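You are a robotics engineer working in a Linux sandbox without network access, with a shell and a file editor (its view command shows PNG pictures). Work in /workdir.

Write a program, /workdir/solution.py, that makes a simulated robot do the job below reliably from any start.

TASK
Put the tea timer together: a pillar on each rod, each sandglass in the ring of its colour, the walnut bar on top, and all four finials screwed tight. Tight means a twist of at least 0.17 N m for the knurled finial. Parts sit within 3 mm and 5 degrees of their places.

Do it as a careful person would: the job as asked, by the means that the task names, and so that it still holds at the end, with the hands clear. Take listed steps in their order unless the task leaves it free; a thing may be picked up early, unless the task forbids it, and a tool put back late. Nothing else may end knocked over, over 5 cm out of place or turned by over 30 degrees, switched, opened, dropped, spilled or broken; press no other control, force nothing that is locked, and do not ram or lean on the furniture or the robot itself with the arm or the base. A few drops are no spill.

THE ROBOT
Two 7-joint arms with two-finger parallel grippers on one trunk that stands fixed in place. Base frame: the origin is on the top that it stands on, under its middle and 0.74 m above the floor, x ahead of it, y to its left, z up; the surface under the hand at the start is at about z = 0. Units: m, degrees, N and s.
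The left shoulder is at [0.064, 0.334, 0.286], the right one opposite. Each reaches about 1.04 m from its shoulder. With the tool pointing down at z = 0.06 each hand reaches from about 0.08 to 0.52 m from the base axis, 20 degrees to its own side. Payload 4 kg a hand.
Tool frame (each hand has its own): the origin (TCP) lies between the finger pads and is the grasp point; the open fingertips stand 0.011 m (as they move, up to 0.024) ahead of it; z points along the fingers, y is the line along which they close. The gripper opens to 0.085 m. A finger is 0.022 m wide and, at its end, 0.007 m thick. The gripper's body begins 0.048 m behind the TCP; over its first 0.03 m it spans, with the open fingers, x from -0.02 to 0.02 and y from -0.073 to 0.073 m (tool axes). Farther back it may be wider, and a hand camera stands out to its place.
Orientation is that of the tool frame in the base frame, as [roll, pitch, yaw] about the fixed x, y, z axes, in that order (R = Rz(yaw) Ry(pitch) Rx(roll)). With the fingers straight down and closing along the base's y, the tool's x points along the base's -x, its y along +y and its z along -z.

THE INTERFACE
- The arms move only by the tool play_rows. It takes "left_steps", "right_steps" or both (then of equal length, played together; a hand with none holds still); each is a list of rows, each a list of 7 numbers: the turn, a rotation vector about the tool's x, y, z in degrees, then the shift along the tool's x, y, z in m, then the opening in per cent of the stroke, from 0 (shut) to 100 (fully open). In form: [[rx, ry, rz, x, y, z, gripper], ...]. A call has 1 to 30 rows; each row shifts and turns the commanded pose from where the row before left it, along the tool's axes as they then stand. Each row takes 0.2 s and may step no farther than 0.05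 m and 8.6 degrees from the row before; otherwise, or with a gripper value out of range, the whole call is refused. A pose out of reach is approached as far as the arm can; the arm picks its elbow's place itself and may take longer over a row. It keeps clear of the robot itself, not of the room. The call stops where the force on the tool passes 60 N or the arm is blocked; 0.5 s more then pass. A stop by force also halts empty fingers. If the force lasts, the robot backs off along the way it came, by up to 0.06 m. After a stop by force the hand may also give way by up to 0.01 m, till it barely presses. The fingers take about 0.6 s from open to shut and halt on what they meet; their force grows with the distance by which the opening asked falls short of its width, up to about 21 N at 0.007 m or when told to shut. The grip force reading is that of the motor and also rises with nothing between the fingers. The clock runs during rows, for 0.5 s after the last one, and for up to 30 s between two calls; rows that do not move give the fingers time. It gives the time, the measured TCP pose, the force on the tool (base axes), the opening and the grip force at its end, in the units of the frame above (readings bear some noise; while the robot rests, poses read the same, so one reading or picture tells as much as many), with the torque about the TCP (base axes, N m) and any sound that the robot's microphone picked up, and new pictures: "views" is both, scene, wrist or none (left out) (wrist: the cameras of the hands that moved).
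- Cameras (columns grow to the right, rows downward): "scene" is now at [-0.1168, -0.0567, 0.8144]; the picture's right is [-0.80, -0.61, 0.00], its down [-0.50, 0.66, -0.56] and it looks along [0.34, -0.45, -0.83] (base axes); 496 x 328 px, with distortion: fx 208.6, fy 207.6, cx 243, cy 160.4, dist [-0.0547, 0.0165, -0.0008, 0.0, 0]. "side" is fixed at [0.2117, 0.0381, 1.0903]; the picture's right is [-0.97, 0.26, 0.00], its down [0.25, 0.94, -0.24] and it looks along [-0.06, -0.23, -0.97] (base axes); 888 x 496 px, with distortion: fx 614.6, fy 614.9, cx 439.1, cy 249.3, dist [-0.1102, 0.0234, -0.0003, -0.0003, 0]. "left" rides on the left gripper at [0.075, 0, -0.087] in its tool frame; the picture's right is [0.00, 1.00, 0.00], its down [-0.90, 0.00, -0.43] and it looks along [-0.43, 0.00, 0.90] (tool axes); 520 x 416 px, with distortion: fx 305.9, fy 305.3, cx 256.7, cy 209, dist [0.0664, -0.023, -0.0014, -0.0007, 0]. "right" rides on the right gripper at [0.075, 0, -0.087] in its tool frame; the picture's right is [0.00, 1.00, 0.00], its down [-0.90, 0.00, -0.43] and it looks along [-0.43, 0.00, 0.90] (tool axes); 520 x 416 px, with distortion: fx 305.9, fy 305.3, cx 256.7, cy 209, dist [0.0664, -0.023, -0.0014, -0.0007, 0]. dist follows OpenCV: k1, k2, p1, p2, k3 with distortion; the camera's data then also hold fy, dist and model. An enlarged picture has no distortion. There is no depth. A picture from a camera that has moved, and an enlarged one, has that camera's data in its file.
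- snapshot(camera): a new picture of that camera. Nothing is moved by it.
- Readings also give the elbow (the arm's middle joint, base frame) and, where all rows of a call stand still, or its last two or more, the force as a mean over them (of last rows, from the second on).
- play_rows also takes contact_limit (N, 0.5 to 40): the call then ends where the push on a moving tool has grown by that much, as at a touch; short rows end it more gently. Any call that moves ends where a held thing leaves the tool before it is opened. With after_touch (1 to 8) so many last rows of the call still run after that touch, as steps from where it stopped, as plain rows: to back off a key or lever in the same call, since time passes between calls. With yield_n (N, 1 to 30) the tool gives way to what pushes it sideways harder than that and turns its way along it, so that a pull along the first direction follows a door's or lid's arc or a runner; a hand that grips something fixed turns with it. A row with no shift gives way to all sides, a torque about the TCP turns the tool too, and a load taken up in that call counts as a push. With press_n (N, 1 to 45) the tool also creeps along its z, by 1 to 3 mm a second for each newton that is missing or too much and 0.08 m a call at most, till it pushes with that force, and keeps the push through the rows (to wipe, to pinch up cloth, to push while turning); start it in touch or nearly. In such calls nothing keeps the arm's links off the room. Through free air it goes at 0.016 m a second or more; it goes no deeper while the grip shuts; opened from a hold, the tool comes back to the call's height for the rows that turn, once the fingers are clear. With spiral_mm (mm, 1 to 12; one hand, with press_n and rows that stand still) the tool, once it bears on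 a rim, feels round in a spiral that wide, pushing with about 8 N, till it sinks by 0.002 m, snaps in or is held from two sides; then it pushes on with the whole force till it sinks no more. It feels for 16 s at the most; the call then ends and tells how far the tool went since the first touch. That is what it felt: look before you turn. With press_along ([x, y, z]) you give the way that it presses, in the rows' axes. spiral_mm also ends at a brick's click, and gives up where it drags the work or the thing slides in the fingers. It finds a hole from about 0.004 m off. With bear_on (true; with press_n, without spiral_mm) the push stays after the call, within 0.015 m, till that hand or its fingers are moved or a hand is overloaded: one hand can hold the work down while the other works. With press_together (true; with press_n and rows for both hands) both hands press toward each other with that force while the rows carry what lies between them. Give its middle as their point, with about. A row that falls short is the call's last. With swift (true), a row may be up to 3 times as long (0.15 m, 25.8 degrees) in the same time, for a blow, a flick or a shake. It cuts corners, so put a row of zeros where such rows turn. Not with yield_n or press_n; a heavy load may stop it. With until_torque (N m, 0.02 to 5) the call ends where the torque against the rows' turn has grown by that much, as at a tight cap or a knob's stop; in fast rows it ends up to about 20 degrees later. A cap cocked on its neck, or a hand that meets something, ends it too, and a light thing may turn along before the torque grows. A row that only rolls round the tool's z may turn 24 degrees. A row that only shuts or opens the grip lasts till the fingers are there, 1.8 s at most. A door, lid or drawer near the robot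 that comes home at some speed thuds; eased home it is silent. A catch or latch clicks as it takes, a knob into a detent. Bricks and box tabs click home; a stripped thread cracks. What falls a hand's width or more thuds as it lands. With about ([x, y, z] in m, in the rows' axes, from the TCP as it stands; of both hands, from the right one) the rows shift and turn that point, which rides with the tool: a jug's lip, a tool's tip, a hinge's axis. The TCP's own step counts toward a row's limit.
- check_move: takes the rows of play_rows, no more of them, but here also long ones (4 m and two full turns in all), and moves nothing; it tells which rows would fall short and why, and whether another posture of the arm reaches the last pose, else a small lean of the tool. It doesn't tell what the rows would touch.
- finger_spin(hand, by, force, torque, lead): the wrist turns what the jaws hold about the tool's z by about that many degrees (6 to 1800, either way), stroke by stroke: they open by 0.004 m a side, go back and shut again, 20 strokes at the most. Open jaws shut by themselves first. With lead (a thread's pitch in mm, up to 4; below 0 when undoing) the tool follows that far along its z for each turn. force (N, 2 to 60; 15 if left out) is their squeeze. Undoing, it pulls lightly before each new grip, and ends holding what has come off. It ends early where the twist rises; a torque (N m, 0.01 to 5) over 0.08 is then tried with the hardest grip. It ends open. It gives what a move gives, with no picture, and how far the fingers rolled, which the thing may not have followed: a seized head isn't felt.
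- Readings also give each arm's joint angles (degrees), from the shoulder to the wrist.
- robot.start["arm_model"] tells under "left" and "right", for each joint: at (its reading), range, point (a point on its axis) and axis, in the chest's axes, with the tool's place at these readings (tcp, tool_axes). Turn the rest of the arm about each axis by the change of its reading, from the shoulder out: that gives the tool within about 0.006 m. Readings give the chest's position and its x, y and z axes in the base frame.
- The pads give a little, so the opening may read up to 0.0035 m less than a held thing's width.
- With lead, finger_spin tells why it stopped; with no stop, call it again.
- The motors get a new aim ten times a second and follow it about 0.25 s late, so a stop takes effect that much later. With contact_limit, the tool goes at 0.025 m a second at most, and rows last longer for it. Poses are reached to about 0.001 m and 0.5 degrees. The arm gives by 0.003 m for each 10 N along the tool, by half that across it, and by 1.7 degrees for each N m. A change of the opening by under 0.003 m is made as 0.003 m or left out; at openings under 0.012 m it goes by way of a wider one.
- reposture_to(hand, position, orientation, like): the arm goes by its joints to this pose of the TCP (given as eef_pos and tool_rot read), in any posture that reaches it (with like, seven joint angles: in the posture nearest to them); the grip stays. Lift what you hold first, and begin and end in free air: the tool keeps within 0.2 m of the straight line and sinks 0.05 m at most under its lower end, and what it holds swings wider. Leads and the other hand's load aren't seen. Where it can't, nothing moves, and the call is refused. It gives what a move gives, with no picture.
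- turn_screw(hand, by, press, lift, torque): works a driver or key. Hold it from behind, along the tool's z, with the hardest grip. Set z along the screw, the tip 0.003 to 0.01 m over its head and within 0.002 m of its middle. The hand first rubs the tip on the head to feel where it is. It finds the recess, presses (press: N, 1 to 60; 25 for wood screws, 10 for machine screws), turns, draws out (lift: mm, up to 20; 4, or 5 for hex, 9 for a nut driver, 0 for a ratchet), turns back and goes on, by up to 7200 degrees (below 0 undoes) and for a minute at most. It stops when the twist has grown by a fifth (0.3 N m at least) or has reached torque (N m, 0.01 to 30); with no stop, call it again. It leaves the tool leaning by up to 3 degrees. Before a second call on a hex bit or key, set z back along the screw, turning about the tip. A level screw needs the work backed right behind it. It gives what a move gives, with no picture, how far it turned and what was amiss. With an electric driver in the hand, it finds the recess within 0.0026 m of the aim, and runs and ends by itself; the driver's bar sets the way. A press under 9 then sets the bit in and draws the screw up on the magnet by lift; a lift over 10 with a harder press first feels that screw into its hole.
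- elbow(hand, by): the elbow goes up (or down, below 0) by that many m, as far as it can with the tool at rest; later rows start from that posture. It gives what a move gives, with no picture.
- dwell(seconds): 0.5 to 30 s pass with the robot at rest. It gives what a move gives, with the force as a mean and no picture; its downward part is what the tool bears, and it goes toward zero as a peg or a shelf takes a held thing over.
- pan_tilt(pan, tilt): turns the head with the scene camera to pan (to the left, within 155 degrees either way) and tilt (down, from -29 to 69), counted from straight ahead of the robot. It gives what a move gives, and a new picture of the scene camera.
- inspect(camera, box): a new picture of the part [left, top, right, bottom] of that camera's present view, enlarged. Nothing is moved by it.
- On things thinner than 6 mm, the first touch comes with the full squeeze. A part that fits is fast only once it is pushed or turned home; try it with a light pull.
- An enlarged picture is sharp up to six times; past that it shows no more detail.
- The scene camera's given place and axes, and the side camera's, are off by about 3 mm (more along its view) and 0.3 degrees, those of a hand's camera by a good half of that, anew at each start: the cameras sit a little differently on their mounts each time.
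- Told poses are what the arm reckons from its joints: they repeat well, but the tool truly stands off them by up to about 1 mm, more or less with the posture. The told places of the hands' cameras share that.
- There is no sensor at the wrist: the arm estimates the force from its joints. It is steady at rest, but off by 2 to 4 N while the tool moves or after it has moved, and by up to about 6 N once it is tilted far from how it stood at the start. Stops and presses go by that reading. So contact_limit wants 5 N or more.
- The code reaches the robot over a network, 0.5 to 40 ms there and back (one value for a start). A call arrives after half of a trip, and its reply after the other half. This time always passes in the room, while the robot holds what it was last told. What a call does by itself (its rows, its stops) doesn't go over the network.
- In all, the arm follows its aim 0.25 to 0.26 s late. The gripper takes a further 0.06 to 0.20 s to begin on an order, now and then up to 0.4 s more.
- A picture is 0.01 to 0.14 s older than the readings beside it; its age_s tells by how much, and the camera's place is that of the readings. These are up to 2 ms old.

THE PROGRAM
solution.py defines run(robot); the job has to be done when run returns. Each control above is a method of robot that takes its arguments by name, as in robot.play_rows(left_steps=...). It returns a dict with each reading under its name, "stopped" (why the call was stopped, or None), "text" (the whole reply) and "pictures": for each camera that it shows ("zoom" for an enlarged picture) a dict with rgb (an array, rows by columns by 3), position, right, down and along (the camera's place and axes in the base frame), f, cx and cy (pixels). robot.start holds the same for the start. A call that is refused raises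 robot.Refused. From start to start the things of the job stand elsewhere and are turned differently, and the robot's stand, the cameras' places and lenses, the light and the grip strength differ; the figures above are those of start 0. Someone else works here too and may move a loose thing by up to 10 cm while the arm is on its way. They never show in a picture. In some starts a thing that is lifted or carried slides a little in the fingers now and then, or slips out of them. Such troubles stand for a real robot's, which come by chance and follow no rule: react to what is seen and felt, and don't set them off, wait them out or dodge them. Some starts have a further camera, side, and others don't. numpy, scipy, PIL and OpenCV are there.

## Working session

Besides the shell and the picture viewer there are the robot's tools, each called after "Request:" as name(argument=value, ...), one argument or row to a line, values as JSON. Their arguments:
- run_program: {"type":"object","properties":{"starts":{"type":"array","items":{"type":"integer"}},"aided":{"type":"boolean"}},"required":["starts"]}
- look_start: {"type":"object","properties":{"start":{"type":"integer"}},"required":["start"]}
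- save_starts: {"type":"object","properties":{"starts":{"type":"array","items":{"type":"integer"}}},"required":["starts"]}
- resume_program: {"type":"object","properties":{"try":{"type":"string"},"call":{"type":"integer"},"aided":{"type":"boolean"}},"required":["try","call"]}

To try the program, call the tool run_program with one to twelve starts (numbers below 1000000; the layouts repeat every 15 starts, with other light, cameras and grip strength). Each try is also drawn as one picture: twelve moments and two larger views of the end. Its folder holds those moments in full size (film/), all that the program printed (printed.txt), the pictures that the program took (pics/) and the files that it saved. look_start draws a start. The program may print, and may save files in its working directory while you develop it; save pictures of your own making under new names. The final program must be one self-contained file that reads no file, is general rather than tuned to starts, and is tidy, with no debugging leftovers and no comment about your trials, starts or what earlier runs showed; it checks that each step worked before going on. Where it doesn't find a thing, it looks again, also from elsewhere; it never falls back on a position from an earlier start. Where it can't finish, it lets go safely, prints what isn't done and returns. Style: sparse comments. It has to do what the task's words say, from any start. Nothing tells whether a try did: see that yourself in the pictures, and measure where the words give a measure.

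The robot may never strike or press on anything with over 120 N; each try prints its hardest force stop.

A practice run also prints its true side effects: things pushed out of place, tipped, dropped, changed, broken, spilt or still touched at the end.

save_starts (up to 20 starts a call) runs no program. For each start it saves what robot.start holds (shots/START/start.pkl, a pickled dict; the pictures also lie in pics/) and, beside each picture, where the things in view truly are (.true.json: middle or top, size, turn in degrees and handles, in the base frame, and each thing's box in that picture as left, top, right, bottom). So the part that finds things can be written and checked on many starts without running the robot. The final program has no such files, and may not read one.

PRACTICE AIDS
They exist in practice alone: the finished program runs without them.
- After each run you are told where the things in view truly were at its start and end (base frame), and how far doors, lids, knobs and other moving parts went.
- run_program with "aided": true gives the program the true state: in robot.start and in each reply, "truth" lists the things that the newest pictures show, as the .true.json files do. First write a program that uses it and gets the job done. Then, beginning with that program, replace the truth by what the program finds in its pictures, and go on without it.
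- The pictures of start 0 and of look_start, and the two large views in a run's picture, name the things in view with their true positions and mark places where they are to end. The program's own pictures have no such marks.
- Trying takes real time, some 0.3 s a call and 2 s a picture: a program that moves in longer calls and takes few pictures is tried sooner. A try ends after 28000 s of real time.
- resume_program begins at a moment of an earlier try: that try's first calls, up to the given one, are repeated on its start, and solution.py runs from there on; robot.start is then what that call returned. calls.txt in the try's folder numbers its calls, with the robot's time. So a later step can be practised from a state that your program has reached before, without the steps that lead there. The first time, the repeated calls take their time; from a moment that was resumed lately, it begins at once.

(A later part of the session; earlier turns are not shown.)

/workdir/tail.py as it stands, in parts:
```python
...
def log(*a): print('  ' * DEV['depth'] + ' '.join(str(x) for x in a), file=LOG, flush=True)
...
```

```bash
cd /workdir
grep -n "UNEARTH" runs/019_*/log.txt | sed 's/runs.019_//; s/log.txt://; s/  */ /g' | cut -c1-230 | head -40
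```

```text
start20/655: UNEARTH pillar [80, 81, 82] [ 0.22 -0.067 0. ] <pillar [ 0.0988 -0.1298 0.0275] tilt 89.7 yaw 130.9 sc 0.28/0.83> true [0.188, -0.244, 0.067] tilt 0 yaw 12.0 err [-57. 143. -39.] [1.3s]
start20/665: UNEARTH pillar [80, 81, 82, 83] [ 0.22 -0.067 0. ] <pillar [ 0.1081 -0.0744 0.1166] tilt 128.5 yaw 49.0 sc 0.30/1.00> true [0.188, -0.244, 0.067] tilt 0 yaw 12.0 err [-86. 137. 23.] [1.7s]
start20/719: UNEARTH pillar [85, 86, 87] [-0.186 0.352 0.008] <pillar [-0.0852 0.3017 0.0225] tilt 86.2 yaw -138.5 sc 0.26/0.96> true [0.188, -0.244, 0.067] tilt 0 yaw 12.0 err [-244. 514. -42.] [1.5s]
start20/769: UNEARTH pillar [88, 89, 90] [-0.01 0.252 0.008] <pillar [-0.1677 0.2771 0.0516] tilt 58.3 yaw 26.2 sc 0.24/1.00> true [0.188, -0.244, 0.067] tilt 0 yaw 12.0 err [-329. 496. 7.] [1.8s]
start20/783: UNEARTH pillar [88, 89, 90, 91] [-0.01 0.252 0.008] <pillar [-0.1572 0.3696 0.0154] tilt 81.7 yaw -115.9 sc 0.23/1.00> true [0.188, -0.244, 0.067] tilt 0 yaw 12.0 err [-314. 584. -45.] [2.5s]
start20/807: UNEARTH pillar [92, 93, 94] [ 0.737 -0.138 0.008] <pillar [ 0.7772 -0.1707 0.0026] tilt 84.9 yaw -138.1 sc 0.36/1.00> true [0.284, -0.299, 0.031] tilt 90 yaw -170.0 err [460. 156. -25.] [1.4s]
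start20/855: UNEARTH pillar [97, 98, 99] [0.237 0.365 0.008] <pillar [0.1089 0.4951 0.0055] tilt 90.5 yaw -135.2 sc 0.28/1.00> true [0.188, -0.244, 0.067] tilt 0 yaw 12.0 err [-49. 709. -62.] [1.3s]
start20/867: UNEARTH pillar [97, 98, 99, 100] [0.237 0.365 0.008] <pillar [0.164 0.4408 0.0043] tilt 88.2 yaw -143.3 sc 0.27/1.00> true [0.188, -0.244, 0.067] tilt 0 yaw 12.0 err [-55. 715. -61.] [1.7s]
start20/921: UNEARTH pillar [103, 104, 105] [ 0.251 -0.308 0. ] <pillar [ 0.2915 -0.3414 0.0312] tilt 89.7 yaw -172.9 sc 0.68/1.00> true [0.284, -0.299, 0.031] tilt 90 yaw -170.0 err [-0. -0. 0.] [1.6s]
start20/1114: UNEARTH green sandglass [126, 127, 128] [ 0.184 -0.171 0. ] <green sandglass [ 0.1708 -0.1207 0.0598] tilt 121.5 yaw 113.3 sc 0.68/1.00> true [0.172, -0.161, 0.036] tilt 59 yaw 128.0 err [ 0. -0. -1.] [1.2s]
start21/454: UNEARTH pillar [49, 50, 51] [ 0.398 -0.413 0. ] <pillar [ 0.3459 -0.3666 0.1099] tilt 179.9 yaw -25.3 sc 0.61/1.00> true [0.346, -0.367, 0.067] tilt 0 yaw -94.0 err [-0. 0. -0.] [1.4s]
start21/730: UNEARTH red sandglass [87, 88, 89] [ 0.294 -0.35 0. ] <red sandglass [ 0.2938 -0.3434 0.0176] tilt 4.2 yaw -107.2 sc 0.66/0.76> true [0.293, -0.35, 0.065] tilt 0 yaw 3.0 err [ 0. 3. -0.] [1.2s]
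start24/527: UNEARTH red sandglass [67, 68, 69] [0.141 0.076 0.014] <red sandglass [0.1886 0.0751 0.0141] tilt 90.7 yaw -87.6 sc 0.61/1.00> true [0.141, 0.075, 0.014] tilt 90 yaw 91.0 err [ 0. -0. -1.] [1.3s]
start24/786: UNEARTH red sandglass [106, 107, 108] [ 0.297 -0.059 0.014] <red sandglass [ 0.2504 -0.0585 0.014 ] tilt 91.0 yaw -95.7 sc 0.61/1.00> true [0.298, -0.059, 0.014] tilt 90 yaw -91.0 err [-0. -0. -1.] [1.3s]
start24/1002: UNEARTH red sandglass [137, 138, 139] [0.292 0.02 0.014] <red sandglass [0.3467 0.0215 0.0121] tilt 89.6 yaw -89.7 sc 0.65/1.00> true [0.298, 0.021, 0.014] tilt 90 yaw -90.0 err [ 1. 0. -2.] [1.2s]
start24/1248: UNEARTH finial [170, 171, 172] [ 0.161 -0.005 0. ] <finial [ 0.1534 -0.0189 0.1274] tilt 13.7 yaw 147.5 sc 0.34/0.89> true [0.152, -0.025, 0.135] tilt 90 yaw -20.0 err [4. 5. 5.] [1.0s]
start24/1256: UNEARTH finial [170, 171, 172, 173] [ 0.161 -0.005 0. ] <finial [ 0.1573 -0.0133 0.1349] tilt 90.1 yaw 159.6 sc 0.48/0.93> true [0.152, -0.025, 0.135] tilt 90 yaw -20.0 err [ 1. -1. -0.] [1.4s]
start24/1282: UNEARTH finial [174, 175, 176] [ 0.16 -0.095 0. ] <finial [ 0.1577 -0.0116 0.1343] tilt 89.1 yaw 160.2 sc 0.43/0.80> true [0.152, -0.025, 0.135] tilt 90 yaw -20.0 err [ 1. 1. -0.] [1.0s]
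start24/1291: UNEARTH finial [174, 175, 176, 177] [ 0.16 -0.095 0. ] <finial [ 0.1576 -0.0124 0.1346] tilt 93.6 yaw -13.5 sc 0.41/0.82> true [0.152, -0.025, 0.135] tilt 90 yaw -20.0 err [ 1. 0. -1.] [1.4s]
start24/1314: UNEARTH finial [178, 179, 180] [ 0.148 0.153 -0. ] <finial [0.1888 0.0147 0.1036] tilt 95.0 yaw -109.2 sc 0.25/0.94> true [0.152, -0.025, 0.135] tilt 90 yaw -20.0 err [ 49. 37. -33.] [1.0s]
start24/1322: UNEARTH finial [178, 179, 180, 181] [ 0.148 0.153 -0. ] <finial [0.2017 0.005 0.0929] tilt 43.5 yaw 157.3 sc 0.19/0.93> true [0.152, -0.025, 0.135] tilt 90 yaw -20.0 err [ 50. 39. -33.] [1.2s]
start24/1346: UNEARTH finial [182, 183, 184] [ 0.287 -0.305 0. ] <finial [ 0.4373 -0.4537 0.0664] tilt 29.3 yaw -50.4 sc 0.35/1.00> true [0.124, -0.265, 0.013] tilt 0 yaw -54.0 err [ 313. -195. 65.] [1.1s]
start24/1354: UNEARTH finial [182, 183, 184, 185] [ 0.287 -0.305 0. ] <finial [ 0.1704 -0.1897 0.0562] tilt 87.2 yaw -175.6 sc 0.31/0.56> true [0.124, -0.265, 0.013] tilt 0 yaw -54.0 err [44. 88. 44.] [1.3s]
start24/1402: UNEARTH finial [190, 191, 192] [0.32 0.46 0. ] <finial [0.3423 0.6133 0.0144] tilt 81.1 yaw -129.4 sc 0.23/1.00> true [0.152, -0.025, 0.135] tilt 90 yaw -20.0 err [ 200. 630. -119.] [1.6s]
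start24/1408: UNEARTH finial [190, 191, 192, 193] [0.32 0.46 0. ] <finial [0.3486 0.6045 0.0343] tilt 114.8 yaw -166.1 sc 0.20/0.76> true [0.152, -0.025, 0.135] tilt 90 yaw -20.0 err [ 196. 641. -106.] [1.9s]
start24/1436: UNEARTH finial [194, 195, 196] [0.076 0.428 0.013] <finial [0.1027 0.424 0.0535] tilt 89.0 yaw 143.6 sc 0.41/1.00> true [0.152, -0.025, 0.135] tilt 90 yaw -20.0 err [-42. 459. -81.] [1.2s]
start24/1446: UNEARTH finial [194, 195, 196, 197] [0.076 0.428 0.013] <finial [0.1028 0.4275 0.0548] tilt 93.9 yaw -72.3 sc 0.35/1.00> true [0.152, -0.025, 0.135] tilt 90 yaw -20.0 err [-37. 458. -81.] [1.8s]
start24/1467: UNEARTH finial [198, 199, 200] [ 0.3 -0.26 0. ] <finial [ 0.237 -0.1615 0.1362] tilt 75.7 yaw -159.1 sc 0.18/1.00> true [0.152, -0.025, 0.135] tilt 90 yaw -20.0 err [ 96. -130. 4.] [0.9s]
start24/1476: UNEARTH finial [198, 199, 200, 201] [ 0.3 -0.26 0. ] <finial [ 0.1675 -0.1262 0.041 ] tilt 131.1 yaw 140.9 sc 0.28/0.61> true [0.152, -0.025, 0.135] tilt 90 yaw -20.0 err [ 25. -100. -103.] [1.3s]
start24/1495: UNEARTH finial [202, 203, 204] [ 0.62 -0.25 0. ] <finial [ 0.6223 -0.4061 -0.0015] tilt 65.7 yaw 157.3 sc 0.48/1.00> true [0.124, -0.265, 0.013] tilt 0 yaw -54.0 err [ 510. -142. -9.] [1.1s]
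start24/1501: UNEARTH finial [202, 203, 204, 205] [ 0.62 -0.25 0. ] <finial [ 0.6228 -0.397 0.0204] tilt 127.3 yaw 48.5 sc 0.41/1.00> true [0.124, -0.265, 0.013] tilt 0 yaw -54.0 err [ 488. -132. -0.] [1.5s]
start24/1523: UNEARTH finial [206, 207, 208] [0.63 0.24 0. ] <finial [0.6329 0.3403 0.005 ] tilt 136.3 yaw 43.9 sc 0.51/1.00> true [0.152, -0.025, 0.135] tilt 90 yaw -20.0 err [ 472. 365. -139.] [1.1s]
start24/1530: UNEARTH finial [206, 207, 208, 209] [0.63 0.24 0. ] <finial [0.6323 0.3873 0.0056] tilt 136.3 yaw 148.3 sc 0.41/1.00> true [0.152, -0.025, 0.135] tilt 90 yaw -20.0 err [ 471. 412. -139.] [1.5s]
start24/1555: UNEARTH finial [210, 211, 212] [ 0.04 -0.39 0. ] <finial [-0.0474 -0.549 0.0072] tilt 145.9 yaw -162.0 sc 0.49/1.00> true [0.02, -0.259, 0.013] tilt 0 yaw -101.0 err [ -60. -290. -17.] [1.0s]
start24/1564: UNEARTH finial [210, 211, 212, 213] [ 0.04 -0.39 0. ] <finial [-0.0215 -0.4196 0.0547] tilt 71.4 yaw -15.1 sc 0.39/1.00> true [0.02, -0.259, 0.013] tilt 0 yaw -101.0 err [ -54. -161. 46.] [1.4s]
start24/1603: UNEARTH finial [218, 219, 220] [ 0.161 -0.005 0. ] <finial [ 0.1509 -0.0235 0.1285] tilt 31.8 yaw 17.6 sc 0.35/0.93> true [0.152, -0.025, 0.135] tilt 90 yaw -20.0 err [6. 2. 5.] [1.1s]
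start24/1609: UNEARTH finial [218, 219, 220, 221] [ 0.161 -0.005 0. ] <finial [ 0.1589 -0.0264 0.14 ] tilt 124.6 yaw -153.6 sc 0.34/1.00> true [0.152, -0.025, 0.135] tilt 90 yaw -20.0 err [-1. 6. -2.] [1.5s]
start24/1634: UNEARTH finial [222, 223, 224] [ 0.16 -0.095 0. ] <finial [ 0.1536 -0.0253 0.1356] tilt 100.2 yaw -179.1 sc 0.39/0.81> true [0.152, -0.025, 0.135] tilt 90 yaw -20.0 err [ 5. 12. -2.] [1.1s]
start24/1644: UNEARTH finial [222, 223, 224, 225] [ 0.16 -0.095 0. ] <finial [ 0.1567 -0.0143 0.1336] tilt 80.6 yaw -12.4 sc 0.35/0.73> true [0.152, -0.025, 0.135] tilt 90 yaw -20.0 err [ 2. -2. 1.] [1.5s]
start24/1667: UNEARTH finial [226, 227, 228] [ 0.146 0.152 -0. ] <finial [0.1944 0.0144 0.0944] tilt 77.7 yaw -119.1 sc 0.27/1.00> true [0.152, -0.025, 0.135] tilt 90 yaw -20.0 err [ 53. 32. -38.] [1.0s]
```

```bash
cd /workdir && grep -n -m1 -B28 "EVENT Blocked" runs/019_start29/log.txt | grep -v "track\|view" | sed 's/  */ /g' | cut -c1-250
```

```text
278- gauge pillar True sc 0.58/0.83 foot [-0.7 0.6 78.3] d [-0.2 0.2 -0. ] rot [-0.1 -0.1 -0. ]
280- 124 play_rows l 196.1 [0.2306, -0.2871, 0.2158] [179.9, 0.0, -74.9] F [0.2, -1.2, 0.7] T -0.03 gap 0.0161 gf 42.5 {'contact_limit': 12.0} 
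281- 125 play_rows l 196.8 [0.2295, -0.2867, 0.2147] [179.9, 0.0, -75.0] F [-0.2, -1.1, -0.1] T 0.02 gap 0.0161 gf 43.0 
282- 126 play_rows l 197.6 [0.2311, -0.2866, 0.2158] [179.9, 0.0, -74.9] F [0.1, -0.9, 0.4] T -0.01 gap 0.0161 gf 42.8 
283- 127 play_rows l 198.3 [0.2294, -0.2872, 0.2156] [179.9, 0.0, -75.0] F [0.5, -1.7, 0.6] T -0.06 gap 0.0161 gf 43.0 
284- 128 play_rows l 204.8 [0.2305, -0.2867, 0.1279] [179.9, 0.1, -74.9] F [-0.1, -1.2, -2.2] T 0.17 gap 0.0161 gf 43.1 {'contact_limit': 6.0} 
285- 129 play_rows l 207.3 [0.2303, -0.2867, 0.1021] [179.9, 0.1, -74.9] F [-0.1, -2.0, 3.6] T -0.02 gap 0.0161 gf 43.1 {'contact_limit': 6.0} 
286- lowered True [ 0.3 0.2 -0.2]
287- 130 play_rows l 208.7 [0.2303, -0.2865, 0.1019] [179.9, 0.0, -75.0] F [0.3, -3.3, -1.2] T -0.02 gap 0.0279 gf 0.0 
288- 131 play_rows l 210.6 [0.2305, -0.2866, 0.2376] [179.9, 0.0, -74.9] F [-0.9, -1.6, 0.5] T 0.05 gap 0.0279 gf 0.1 
292-> choose((slot(pillar,0.03)))
293-< choose = (<pillar [-0.1583 0.0199 -0. ] tilt 0.0 yaw 0.0 sc 0.32/1.00>, plan(left,cost 3.6,lean 10), slot(pillar,0.03), None)
294-> take(<pillar [-0.1583 0.0199 -0. ] tilt 0.0 yaw 0.0 sc 0.32/1.00>, plan(left,cost 3.6,lean 10))
295- 133 play_rows l 212.1 [0.2304, -0.2867, 0.238] [179.9, 0.0, -74.9] F [-0.7, -1.8, 0.6] T 0.1 gap 0.0279 gf 0.0 
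296- > approach(left, stop([-0.159 0.02 0.078],cost 2.0))
297- > park(right, [..], [..])
298- 134 reposture_to r 212.9 [0.1922, -0.4868, 0.3823] [179.9, -0.2, -49.7] F [-1.5, -1.2, 1.4] T -0.05 gap 0.0279 gf 0.0 [-50.2, -15.2, 0.0, 105.2, 0.1, 89.8, 0.4]
299- < park = True
300- < way_to(left, [-2.3149 0.341 0. 1.6957 0.1361 1.2267 0.7728]) = None
301- > park(right, [..], [..])
302- 135 reposture_to r 214.6 [0.1922, -0.4868, 0.3823] [179.9, -0.2, -49.7] F [-1.5, -1.2, 1.4] T -0.03 gap 0.0279 gf 0.0 [-50.2, -15.2, 0.0, 105.2, 0.1, 89.8, 0.4]
303- < park = True
304- < way_to(left, [-2.3149 0.341 0. 1.6957 0.1361 1.2267 0.7728]) = None
305- < approach raised Blocked('the left arm has no clear way')
306: EVENT Blocked the left arm has no clear way
```

```bash
cd /workdir && cat > ev.py <<'E'
import re,sys
# ev.py RUN [from_call [to_call]] : compact story of a run
run=sys.argv[1]; lo,hi=(list(map(int,sys.argv[2:]))+[0,99999][len(sys.argv)-2:])[:2]; n=0; v=''; last=None
for l in open(f'/workdir/runs/{run}/log.txt'):
    l=re.sub(r'\s+',' ',l).strip(); l=re.sub(r'(\d\.\d{3})\d+',r'\1',l).replace('[ ','[')
    m=re.match(r'(\d+) [a-z_]+ [lr] ',l) or re.match(r'view\d+ call (\d+)',l)
    if m: n=int(m[1])
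    if l.startswith('view'): v=l.split()[0][4:]
    if lo<=n<=hi and re.match(r'NEW|EVENT|< choose =|> rummage|UNEARTH|REFUSED|> doubt|track .* False',l):
        l=l.replace('< choose = ','C').replace('EVENT ','E ')[:170]
        if l!=last: print(n,'v'+v,l)
        last=l
E
python3 ev.py 019_start29 1 136; echo; python3 ev.py 019_start22 125 243
```

```text
1 v0 NEW <base [0.251 -0.311 0. ] tilt 0.0 yaw -45.1 sc 0.82/1.00>
1 v0 NEW <holder [0.186 -0.117 -0. ] tilt 0.0 yaw 45.8 sc 0.83/0.89>
1 v0 NEW <walnut bar [0.490 -0.458 0.014 ] tilt 0.0 yaw 162.5 sc 0.83/1.00>
1 v0 NEW <rest [0.490 -0.458 0. ] tilt 0.0 yaw 162.5 sc 0.00/0.00>
1 v0 NEW <green sandglass [0.111 0.028 -0. ] tilt 0.0 yaw 0.0 sc 0.65/1.00>
1 v0 NEW <yellow sandglass [0.021 -0.200 -0. ] tilt 0.0 yaw 0.0 sc 0.67/1.00>
1 v0 NEW <red sandglass [0.127 -0.039 0. ] tilt 0.0 yaw 0.0 sc 0.70/1.00>
1 v0 NEW <pillar [0.125 -0.178 0.012 ] tilt 0.2 yaw 45.8 sc 0.54/0.73>
1 v0 NEW <pillar [0.166 -0.137 0.012 ] tilt 0.1 yaw 45.8 sc 0.46/0.75>
1 v0 NEW <pillar [0.207 -0.095 0.012 ] tilt 0.0 yaw 45.8 sc 0.43/0.73>
1 v0 NEW <pillar [0.246 -0.054 0.012 ] tilt 0.3 yaw 45.8 sc 0.37/0.73>
1 v0 NEW <finial [0.312 -0.619 -0. ] tilt 0.0 yaw -0.0 sc 0.74/1.00>
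1 v0 NEW <finial [0.399 -0.584 -0. ] tilt 0.0 yaw 0.0 sc 0.69/1.00>
1 v0 NEW <finial [0.260 -0.521 -0. ] tilt 0.0 yaw 0.0 sc 0.63/1.00>
1 v0 NEW <finial [0.331 -0.504 -0. ] tilt 0.0 yaw 0.0 sc 0.63/1.00>
28 v9 C(<pillar [0.205 -0.085 0.012 ] tilt 0.0 yaw 45.7 sc 0.43/0.73>, plan(right,cost 0.8,lean 0), slot(pillar,0.09), None) [3.2s]
34 v10 C(<pillar [0.206 -0.092 0.012 ] tilt 0.3 yaw 45.9 sc 0.43/0.73>, plan(right,cost 0.8,lean 0), slot(pillar,0.09), None) [3.2s]
59 v17 C(<pillar [0.246 -0.048 0.012 ] tilt 1.3 yaw 45.9 sc 0.37/0.73>, plan(left,cost 1.1,lean 0), slot(pillar,-0.09), None) [2.0s]
82 v24 C(<pillar [0.125 -0.174 0.012 ] tilt 0.3 yaw 45.7 sc 0.54/0.73>, plan(left,cost 1.1,lean 0), slot(pillar,-0.03), None)
91 v26 E Trouble the pillar slipped out of the fingers
94 v27 NEW <pillar [-0.158 0.019 -0. ] tilt 0.0 yaw 0.0 sc 0.32/1.00>
106 v30 C(<pillar [0.165 -0.132 0.012 ] tilt 0.8 yaw 45.7 sc 0.46/0.75>, plan(left,cost 1.0,lean 0), slot(pillar,-0.03), None) [1.3s]
132 v37 C(<pillar [-0.158 0.019 -0. ] tilt 0.0 yaw 0.0 sc 0.32/1.00>, plan(left,cost 3.6,lean 10), slot(pillar,0.03), None)
135 v37 E Blocked the left arm has no clear way
135 v37 C(<pillar [-0.158 0.019 -0. ] tilt 0.0 yaw 0.0 sc 0.32/1.00>, plan(left,cost 3.7,lean 10), slot(pillar,0.03), None)

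130 v37 E Trouble the pillar slipped out of the fingers
133 v38 NEW <pillar [0.200 -0.043 0.012 ] tilt 0.3 yaw 62.9 sc 0.31/0.73>
145 v41 C(<pillar [0.200 -0.043 0.012 ] tilt 0.3 yaw 63.0 sc 0.31/0.73>, plan(left,cost 1.0,lean 0), slot(pillar,-0.03), None) [1.9s]
149 v42 E moved pillar [0.201 -0.044 0.012] [-0.055 -0.097 0. ]
149 v42 C(<pillar [0.144 -0.141 0.012 ] tilt 0.9 yaw 62.8 sc 0.31/0.73>, plan(right,cost 1.2,lean 10), slot(pillar,0.03), None) [1.8s]
176 v49 C(<pillar [0.120 -0.191 0.012 ] tilt 0.4 yaw 62.8 sc 0.43/0.73>, plan(left,cost 1.4,lean 0), slot(pillar,-0.03), None) [1.1s]
207 v56 C(<pillar [-0.150 0.030 -0. ] tilt 0.0 yaw -0.0 sc 0.38/1.00>, plan(left,cost 1.7,lean 10), slot(pillar,-0.09), None)
224 v57 track pillar False sc 0.09/1.00 at [-0.150 0.030 -0. ] d [0. 0. 0.] tilt 0.0
224 v57 > doubt(<pillar [-0.150 0.030 -0. ] tilt 0.0 yaw -0.0 sc 0.38/1.00>, view57)
226 v58 track pillar False sc 0.16/1.00 at [-0.150 0.030 -0. ] d [0. 0. 0.] tilt 0.0
227 v59 NEW <pillar [0.200 -0.043 0.012 ] tilt 0.2 yaw 62.8 sc 0.31/0.73>
239 v62 C(<pillar [0.200 -0.043 0.012 ] tilt 0.2 yaw 62.8 sc 0.31/0.73>, plan(left,cost 1.1,lean 0), slot(pillar,-0.09), None)
241 v62 E Blocked the left arm has no clear way
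241 v62 C(<pillar [0.200 -0.043 0.012 ] tilt 0.2 yaw 62.8 sc 0.31/0.73>, plan(left,cost 1.1,lean 0), slot(pillar,-0.09), None)
243 v62 E Blocked the left arm has no clear way
243 v62 C(<pillar [0.200 -0.043 0.012 ] tilt 0.2 yaw 62.8 sc 0.31/0.73>, plan(left,cost 1.1,lean 0), slot(pillar,-0.09), None)
```

```bash
cd /workdir && python3 ev.py 019_start27 48 260 | grep -v "reposture_to was refused\|REFUSED" | head -24; grep -m2 REFUSED runs/019_start27/log.txt | sed 's/\([0-9]\.[0-9][0-9]\)[0-9]*/\1/g' | cut -c1-330; echo; python3 ev.py 019_start26 121 425 | grep -v "UNEARTH.*sc 0.[0-3]" | cut -c1-140 | head -30
```

```text
48 v14 E INJECT pillar 0.86 [0.31 -0.37 0.24]
48 v14 E Trouble the pillar slipped out of the fingers
62 v18 > rummage([0.364 -0.282 0.008 ], 4)
68 v21 UNEARTH pillar [19, 20, 21] [0.365 -0.282 0.008] <pillar [0.345 -0.320 0.007] tilt 89.8 yaw 152.2 sc 0.57/1.00> true [0.365, -0.282, 0.008] tilt 90 yaw -27.0 err [0. 0. -
68 v21 C(<pillar [0.196 -0.117 0.012 ] tilt 0.2 yaw 41.2 sc 0.34/0.76>, plan(right,cost 1.0,lean 0), slot(pillar,0.09), None) [3.8s]
97 v29 C(<pillar [0.153 -0.156 0.012 ] tilt 0.5 yaw 41.2 sc 0.35/0.75>, plan(left,cost 1.0,lean 0), slot(pillar,-0.03), None) [2.3s]
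121 v36 C(<pillar [0.108 -0.193 0.012 ] tilt 0.2 yaw 40.8 sc 0.33/0.75>, plan(left,cost 1.6,lean 10), slot(pillar,-0.09), None) [1.2s]
146 v43 C(<pillar [0.346 -0.319 0.008 ] tilt 90.0 yaw 152.7 sc 0.57/1.00>, plan(right,cost 2.1,lean 20), None, [0.378 -0.050 0.008 ]) [4.7s]
173 v49 C(<pillar [0.377 -0.049 0.008 ] tilt 90.0 yaw 166.6 sc 0.57/1.00>, plan(left,cost 1.8,lean 50), slot(pillar,0.03), None)
190 v52 E Trouble the pillar could not be brought over its place
190 v52 E Trouble the pillar could not be brought over its place
190 v52 E Trouble the pillar could not be brought over its place
190 v52 E Trouble the pillar could not be brought over its place
190 v52 E Trouble the pillar could not be brought over its place
190 v52 E Trouble the pillar could not be brought over its place
190 v52 E Trouble the pillar could not be brought over its place
191 v52 E Trouble the pillar could not be brought over its place
191 v52 E Trouble the pillar could not be brought over its place
191 v52 E Trouble the pillar could not be brought over its place
217 v59 C(<pillar [0.464 -0.156 0.008 ] tilt 90.0 yaw -34.3 sc 0.57/1.00>, plan(left,cost 2.1,lean 20), None, [0.423 -0.276 0.008 ]) [3.9s]
234 v63 E Trouble the pillar slipped out of the fingers
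237 v64 NEW <pillar [0.250 -0.510 -0. ] tilt 0.0 yaw -0.0 sc 0.33/1.00>
249 v67 track pillar False sc 0.04/1.00 at [0.250 -0.510 -0. ] d [0. 0. 0.] tilt 0.0
249 v67 C(<pillar [0.250 -0.510 -0. ] tilt 0.0 yaw -0.0 sc 0.33/1.00>, plan(right,cost 1.2,lean 10), slot(pillar,0.03), None)
    REFUSED reposture_to {'hand': 'left', 'position': [0.33, -0.34, 0.23], 'orientation': [137.28, 22.46, 29.05], 'like': [61.47, 36.80, 0.42, 88.02, -59.13, 19.15, -48.31]} reposture_to was refused: it found no way there; nothing moved
    REFUSED reposture_to {'hand': 'left', 'position': [0.32, -0.35, 0.23], 'orientation': [136.97, 22.66, 25.06], 'like': [60.42, 38.60, -0.15, 84.48, -58.19, 23.00, -46.52]} reposture_to was refused: it found no way there; nothing moved

121 v34 E INJECT pillar 0.14 [0.12 0.1 0.24]
121 v34 E Trouble the pillar slipped out of the fingers
133 v36 NEW <pillar [0.127 0.133 0. ] tilt 0.0 yaw -0.0 sc 0.38/1.00>
135 v38 track pillar False sc 0.24/0.96 at [0.127 0.133 0. ] d [0. 0. 0.] tilt 0.0
135 v38 C(<pillar [0.127 0.133 0. ] tilt 0.0 yaw -0.0 sc 0.38/1.00>, plan(right,cost 0.8,lean 0), slot(pillar,0.09), None)
139 v39 track pillar False sc 0.14/1.00 at [0.127 0.133 0. ] d [0. 0. 0.] tilt 0.0
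139 v39 > doubt(<pillar [0.127 0.133 0. ] tilt 0.0 yaw -0.0 sc 0.38/1.00>, view39)
141 v40 track pillar False sc 0.16/0.90 at [0.127 0.133 0. ] d [0. 0. 0.] tilt 0.0
153 v43 NEW <pillar [0.354 0.700 -0. ] tilt 0.0 yaw -0.0 sc 0.35/1.00>
154 v44 C(<pillar [0.354 0.700 -0. ] tilt 0.0 yaw -0.0 sc 0.35/1.00>, plan(left,cost 11.5,lean 10), slot(pillar,0.09), None)
158 v45 track pillar False sc 0.06/1.00 at [0.354 0.700 -0. ] d [0. 0. 0.] tilt 0.0
158 v45 > doubt(<pillar [0.354 0.700 -0. ] tilt 0.0 yaw -0.0 sc 0.35/1.00>, view45)
161 v46 track pillar False sc 0.14/1.00 at [0.354 0.700 -0. ] d [0. 0. 0.] tilt 0.0
174 v50 > rummage([0.426 -0.481 0.008 ], 4)
176 v51 > rummage([0.623 0.226 0.008 ], 4)
192 v55 > rummage([0.355 0.587 0.008 ], 4)
197 v57 NEW <pillar [0.354 0.667 0. ] tilt 0.0 yaw -0.0 sc 0.35/1.00>
197 v57 C(<pillar [0.354 0.667 0. ] tilt 0.0 yaw -0.0 sc 0.35/1.00>, plan(left,cost 6.5,lean 10), slot(pillar,0.09), None)
201 v58 track pillar False sc 0.08/1.00 at [0.354 0.667 0. ] d [0. 0. 0.] tilt 0.0
201 v58 > doubt(<pillar [0.354 0.667 0. ] tilt 0.0 yaw -0.0 sc 0.35/1.00>, view58)
204 v59 track pillar False sc 0.10/1.00 at [0.354 0.667 0. ] d [0. 0. 0.] tilt 0.0
217 v63 > rummage([0.307 -0.480 0.008 ], 4)
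233 v66 > rummage([0.520 -0.475 0.008 ], 4)
237 v66 > rummage([0.623 0.230 0.008 ], 4)
250 v70 > rummage([0.354 0.667 0. ], 4)
261 v74 > rummage([0.624 -0.327 0.008 ], 4)
263 v75 > rummage([0.358 0.730 0.008 ], 4)
271 v79 > rummage([0.166 0.192 -0. ], 4)
278 v82 UNEARTH pillar [80, 81, 82] [0.166 0.193 -0. ] <pillar [0.157 0.145 0.007] tilt 90.1 yaw -70.3 sc 0.62/0.93> true [0.116, 0.132, 0.0
278 v82 C(<pillar [0.075 0.117 0.008 ] tilt 90.0 yaw -70.6 sc 0.62/0.93>, plan(right,cost 5.6,lean 10), None, [0.459 0.083 0.008 ]) [3.6s]
```

```bash
cd /workdir && grep -m1 -B26 REFUSED runs/019_start27/log.txt | grep -v "view\|track" | sed 's/  */ /g; s/F \[[^]]*\] T [-0-9.]* //' | cut -c1-200 | tail -17; grep -n "reposture_to r" runs/019_start27/log.txt | awk -F: '$1<560' | tail -1 | sed 's/  */ /g' | cut -c1-220; grep -n -m1 REFUSED runs/019_start27/log.txt | cut -c1-10
```

```text
 177 reposture_to l 318.4 [0.0369, -0.1672, 0.2671] [151.0, -22.9, -56.7] gap 0.028 gf 0.1 [73.9, 10.6, -9.5, 115.3, -35.9, 26.0, 8.6]
 178 reposture_to l 320.8 [0.2055, -0.2101, 0.2301] [151.4, -36.8, -26.7] gap 0.028 gf 0.1 [76.5, 18.7, -2.6, 120.2, -63.2, -8.5, 23.9]
 179 reposture_to l 323.3 [0.3784, -0.0492, 0.1832] [-179.9, -49.8, -12.6] gap 0.028 gf 0.1 [75.0, 27.1, 0.1, 124.9, -89.2, -42.6, 38.0]
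 182 play_rows l 328.9 [0.3785, -0.0484, 0.0602] [-179.9, -49.8, -12.5] gap 0.028 gf 0.1 {'contact_limit': 12.0} 
 184 play_rows l 330.9 [0.3784, -0.0499, 0.0252] [-179.9, -49.8, -12.5] gap 0.028 gf 0.1 {'contact_limit': 8.0} 
 185 play_rows l 332.1 [0.3783, -0.0501, 0.0253] [-180.0, -49.9, -12.5] gap 0.0161 gf 21.6 
 186 play_rows l 334.2 [0.3781, -0.0493, 0.1841] [179.9, -49.7, -12.4] gap 0.0161 gf 22.0 
 gauge pillar True sc 0.74/0.83 foot [41.5 -0.2 76.6] d [-0.2 -0.2 0.2] rot [ 0. -0.2 0. ]
< take = True
> put(left, slot(pillar,0.03), None)
 > approach(left, stop([ 0.281 -0.313 0.109],cost 0.9))
 > park(right, [..], [..])
 188 reposture_to r 336.7 [0.4465, -0.3982, 0.3115] [-179.9, -0.2, 85.4] gap 0.0283 gf 0.1 [-9.3, 12.1, 1.3, 92.0, -0.4, 76.1, 96.1]
 < park = True
 < way_to(left, [-0.9753 0.7226 0. 1.2413 -0.7642 0.9819 -1.6451]) = ([-1.323 0.4712 0.0209 2.1799 -1.5621 -0.733 0.665 ], [-1.1705 0.562 0.015 1.8315 -1.3 -0.3134 -0.0415], [-0.9753 0.7226 0. 1.2413 
 189 reposture_to l 339.9 [0.4086, -0.2351, 0.2137] [133.6, -22.2, 26.9] gap 0.0161 gf 21.6 [66.0, 32.2, -0.3, 105.0, -73.7, -18.3, -2.7]
 REFUSED reposture_to {'hand': 'left', 'position': [0.3316142414302492, -0.3427434370244461, 0.23287052729992355], 'orientation': [137.28217630733226, 22.467427100258785, 29.056173550926243], 'like': 
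432: 190 reposture_to r 341.3 [0.4283, -0.464, 0.3115] [-179.9, -0.2, 76.0] F [-0.5, -0.9, -0.5] T 0.07 gap 0.0283 gf 0.1 [-20.1, 12.0, 0.3, 92.1, -0.2, 76.0, 96.4]
419:    RE
```

```bash
cd /workdir && grep -h "REFUSED\|reposture_to l" runs/019_start27/log.txt | sed 's/  */ /g' | python3 -c "
import sys,re
last=None;n=0
for l in sys.stdin:
    if 'REFUSED' in l:
        d=eval(l[l.index('{'):l.index('}')+1]); s='R '+d['hand'][0]+str([round(x,2) for x in d['position']])+str([round(x) for x in d['like']])
        if last: print('at',last); last=None
        n+=1
        if n<22: print('   ',s)
    else: last=l.split()[0]+' '+l[l.rindex('['):].strip()
" | head -30; grep -c REFUSED runs/01[89]_*/log.txt | grep -v ":0"; grep -h -m1 -B3 REFUSED runs/018_*/log.txt | sed 's/\([0-9]\.[0-9][0-9]\)[0-9]*/\1/g; s/  */ /g' | cut -c1-260
```

```text
at 189 [66.0, 32.2, -0.3, 105.0, -73.7, -18.3, -2.7]
    R l[0.33, -0.34, 0.23][61, 37, 0, 88, -59, 19, -48]
    R l[0.33, -0.36, 0.23][60, 39, 0, 84, -58, 23, -47]
    R l[0.32, -0.37, 0.24][60, 41, 0, 80, -58, 27, -45]
    R l[0.32, -0.39, 0.24][60, 43, 0, 75, -57, 32, -44]
    R l[0.32, -0.36, 0.26][68, 35, 0, 90, -35, 4, 32]
    R l[0.3, -0.35, 0.25][68, 34, 0, 88, -21, 13, 43]
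    R l[0.32, -0.35, 0.23][66, 38, 0, 81, -20, 24, 42]
    R l[0.32, -0.35, 0.26][68, 33, 0, 91, -30, 6, 48]
    R l[0.27, -0.38, 0.25][72, 37, 0, 85, -17, 12, -59]
    R l[0.31, -0.37, 0.26][68, 35, 0, 86, -24, 12, 47]
    R l[0.33, -0.36, 0.25][67, 37, 0, 84, -20, 15, 52]
    R l[0.34, -0.31, 0.24][65, 33, 0, 93, -20, 11, 40]
    R l[0.31, -0.37, 0.24][67, 38, 0, 84, -32, 15, 35]
    R l[0.47, -0.19, 0.18][57, 35, 0, 108, -43, -16, 32]
    R l[0.3, -0.34, 0.24][68, 34, 0, 91, -30, 10, 41]
    R l[0.36, -0.32, 0.28][65, 30, 0, 96, -36, 0, 29]
    R l[0.36, -0.34, 0.29][64, 31, 0, 91, -42, 6, 18]
    R l[0.35, -0.33, 0.27][65, 32, 0, 94, -24, 4, 45]
    R l[0.36, -0.36, 0.25][64, 38, 0, 85, -32, 9, 38]
    R l[0.33, -0.36, 0.24][66, 37, 0, 87, -28, 11, 36]
    R l[0.35, -0.37, 0.26][66, 37, 0, 88, -45, 4, 20]
at 318 [74.0, 44.3, 0.5, 98.4, -70.1, -37.6, 40.7]
runs/018_start1/log.txt:1
runs/019_start27/log.txt:35
 586 reposture_to r 952.0 [-0.13, -0.09, 0.34] [-179.8, 0.1, 130.2] F [1.6, -1.0, 0.7] T -0.08 gap 0.03 gf 0.1 [122.4, 0.2, -7.1, 99.7, -0.2, 80.2, 0.7]
 < park = True
 587 reposture_to l 955.9 [0.28, -0.05, 0.27] [169.8, 5.8, 12.0] F [1.0, 2.2, -0.2] T 0.26 gap 0.03 gf 0.0 [48.5, 16.4, -6.2, 94.6, -8.5, 62.3, -63.3]
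 REFUSED reposture_to {'hand': 'left', 'position': [0.10, -0.24, 0.18], 'orientation': [180.0, 20.00, 59.99], 'like': [78.87, 31.71, 0.0, 90.34, -18.83, 44.18, -126.88]} reposture_to was refused: it found no way there; nothing moved
```

```bash
cd /workdir && grep -h "REFUSED\|reposture_to [lr] \|check_move" runs/019_start27/log.txt | sed 's/  */ /g' | python3 -c "
import sys,re
on=False;k=0;r=0
for l in sys.stdin:
    if 'REFUSED' in l: on=True; r+=1; last=eval(l[l.index('{'):l.index('}')+1]); continue
    if on and k<9: k+=1; print('refusals',r,'|',l[:50],l[l.rindex('['):].strip())
"; grep -h -m3 -i "found no way\|refused" runs/019_start27/calls.txt | cut -c1-400
```

```text
refusals 3 |  190 reposture_to r 341.3 [0.4283, -0.464, 0.3115] [-20.1, 12.0, 0.3, 92.1, -0.2, 76.0, 96.4]
refusals 23 |  191 reposture_to r 347.0 [0.3996, -0.5268, 0.3115 [-29.9, 12.0, 0.7, 92.0, -0.4, 76.0, 97.1]
refusals 31 |  192 reposture_to l 352.9 [0.4642, -0.1573, 0.1829 [61.0, 33.2, 1.3, 111.3, -62.5, -22.5, 41.4]
refusals 31 |  219 reposture_to l 377.0 [0.4115, -0.252, 0.1838] [57.6, 35.7, 0.9, 95.0, -23.2, 10.9, 4.2]
refusals 31 |  220 reposture_to l 379.6 [0.472, -0.1609, 0.1867] [53.1, 38.1, -0.1, 78.2, 9.8, 45.5, -26.2]
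refusals 31 |  231 reposture_to l 393.9 [0.4303, -0.2806, 0.1863 [63.6, 49.5, 1.7, 55.4, 10.0, 58.6, -34.0]
refusals 31 |  251 reposture_to r 417.8 [0.2508, -0.512, 0.2361] [-44.7, 6.7, -0.4, 114.5, -0.3, 68.8, -0.8]
refusals 31 |  254 reposture_to r 421.3 [0.3189, -0.4717, 0.2252 [-14.5, 14.1, -0.2, 110.3, 14.8, 70.8, 37.7]
refusals 31 |  270 reposture_to l 432.1 [0.3871, -0.0592, 0.3046 [50.0, 27.7, 0.4, 70.4, -0.2, 81.6, -33.6]
```

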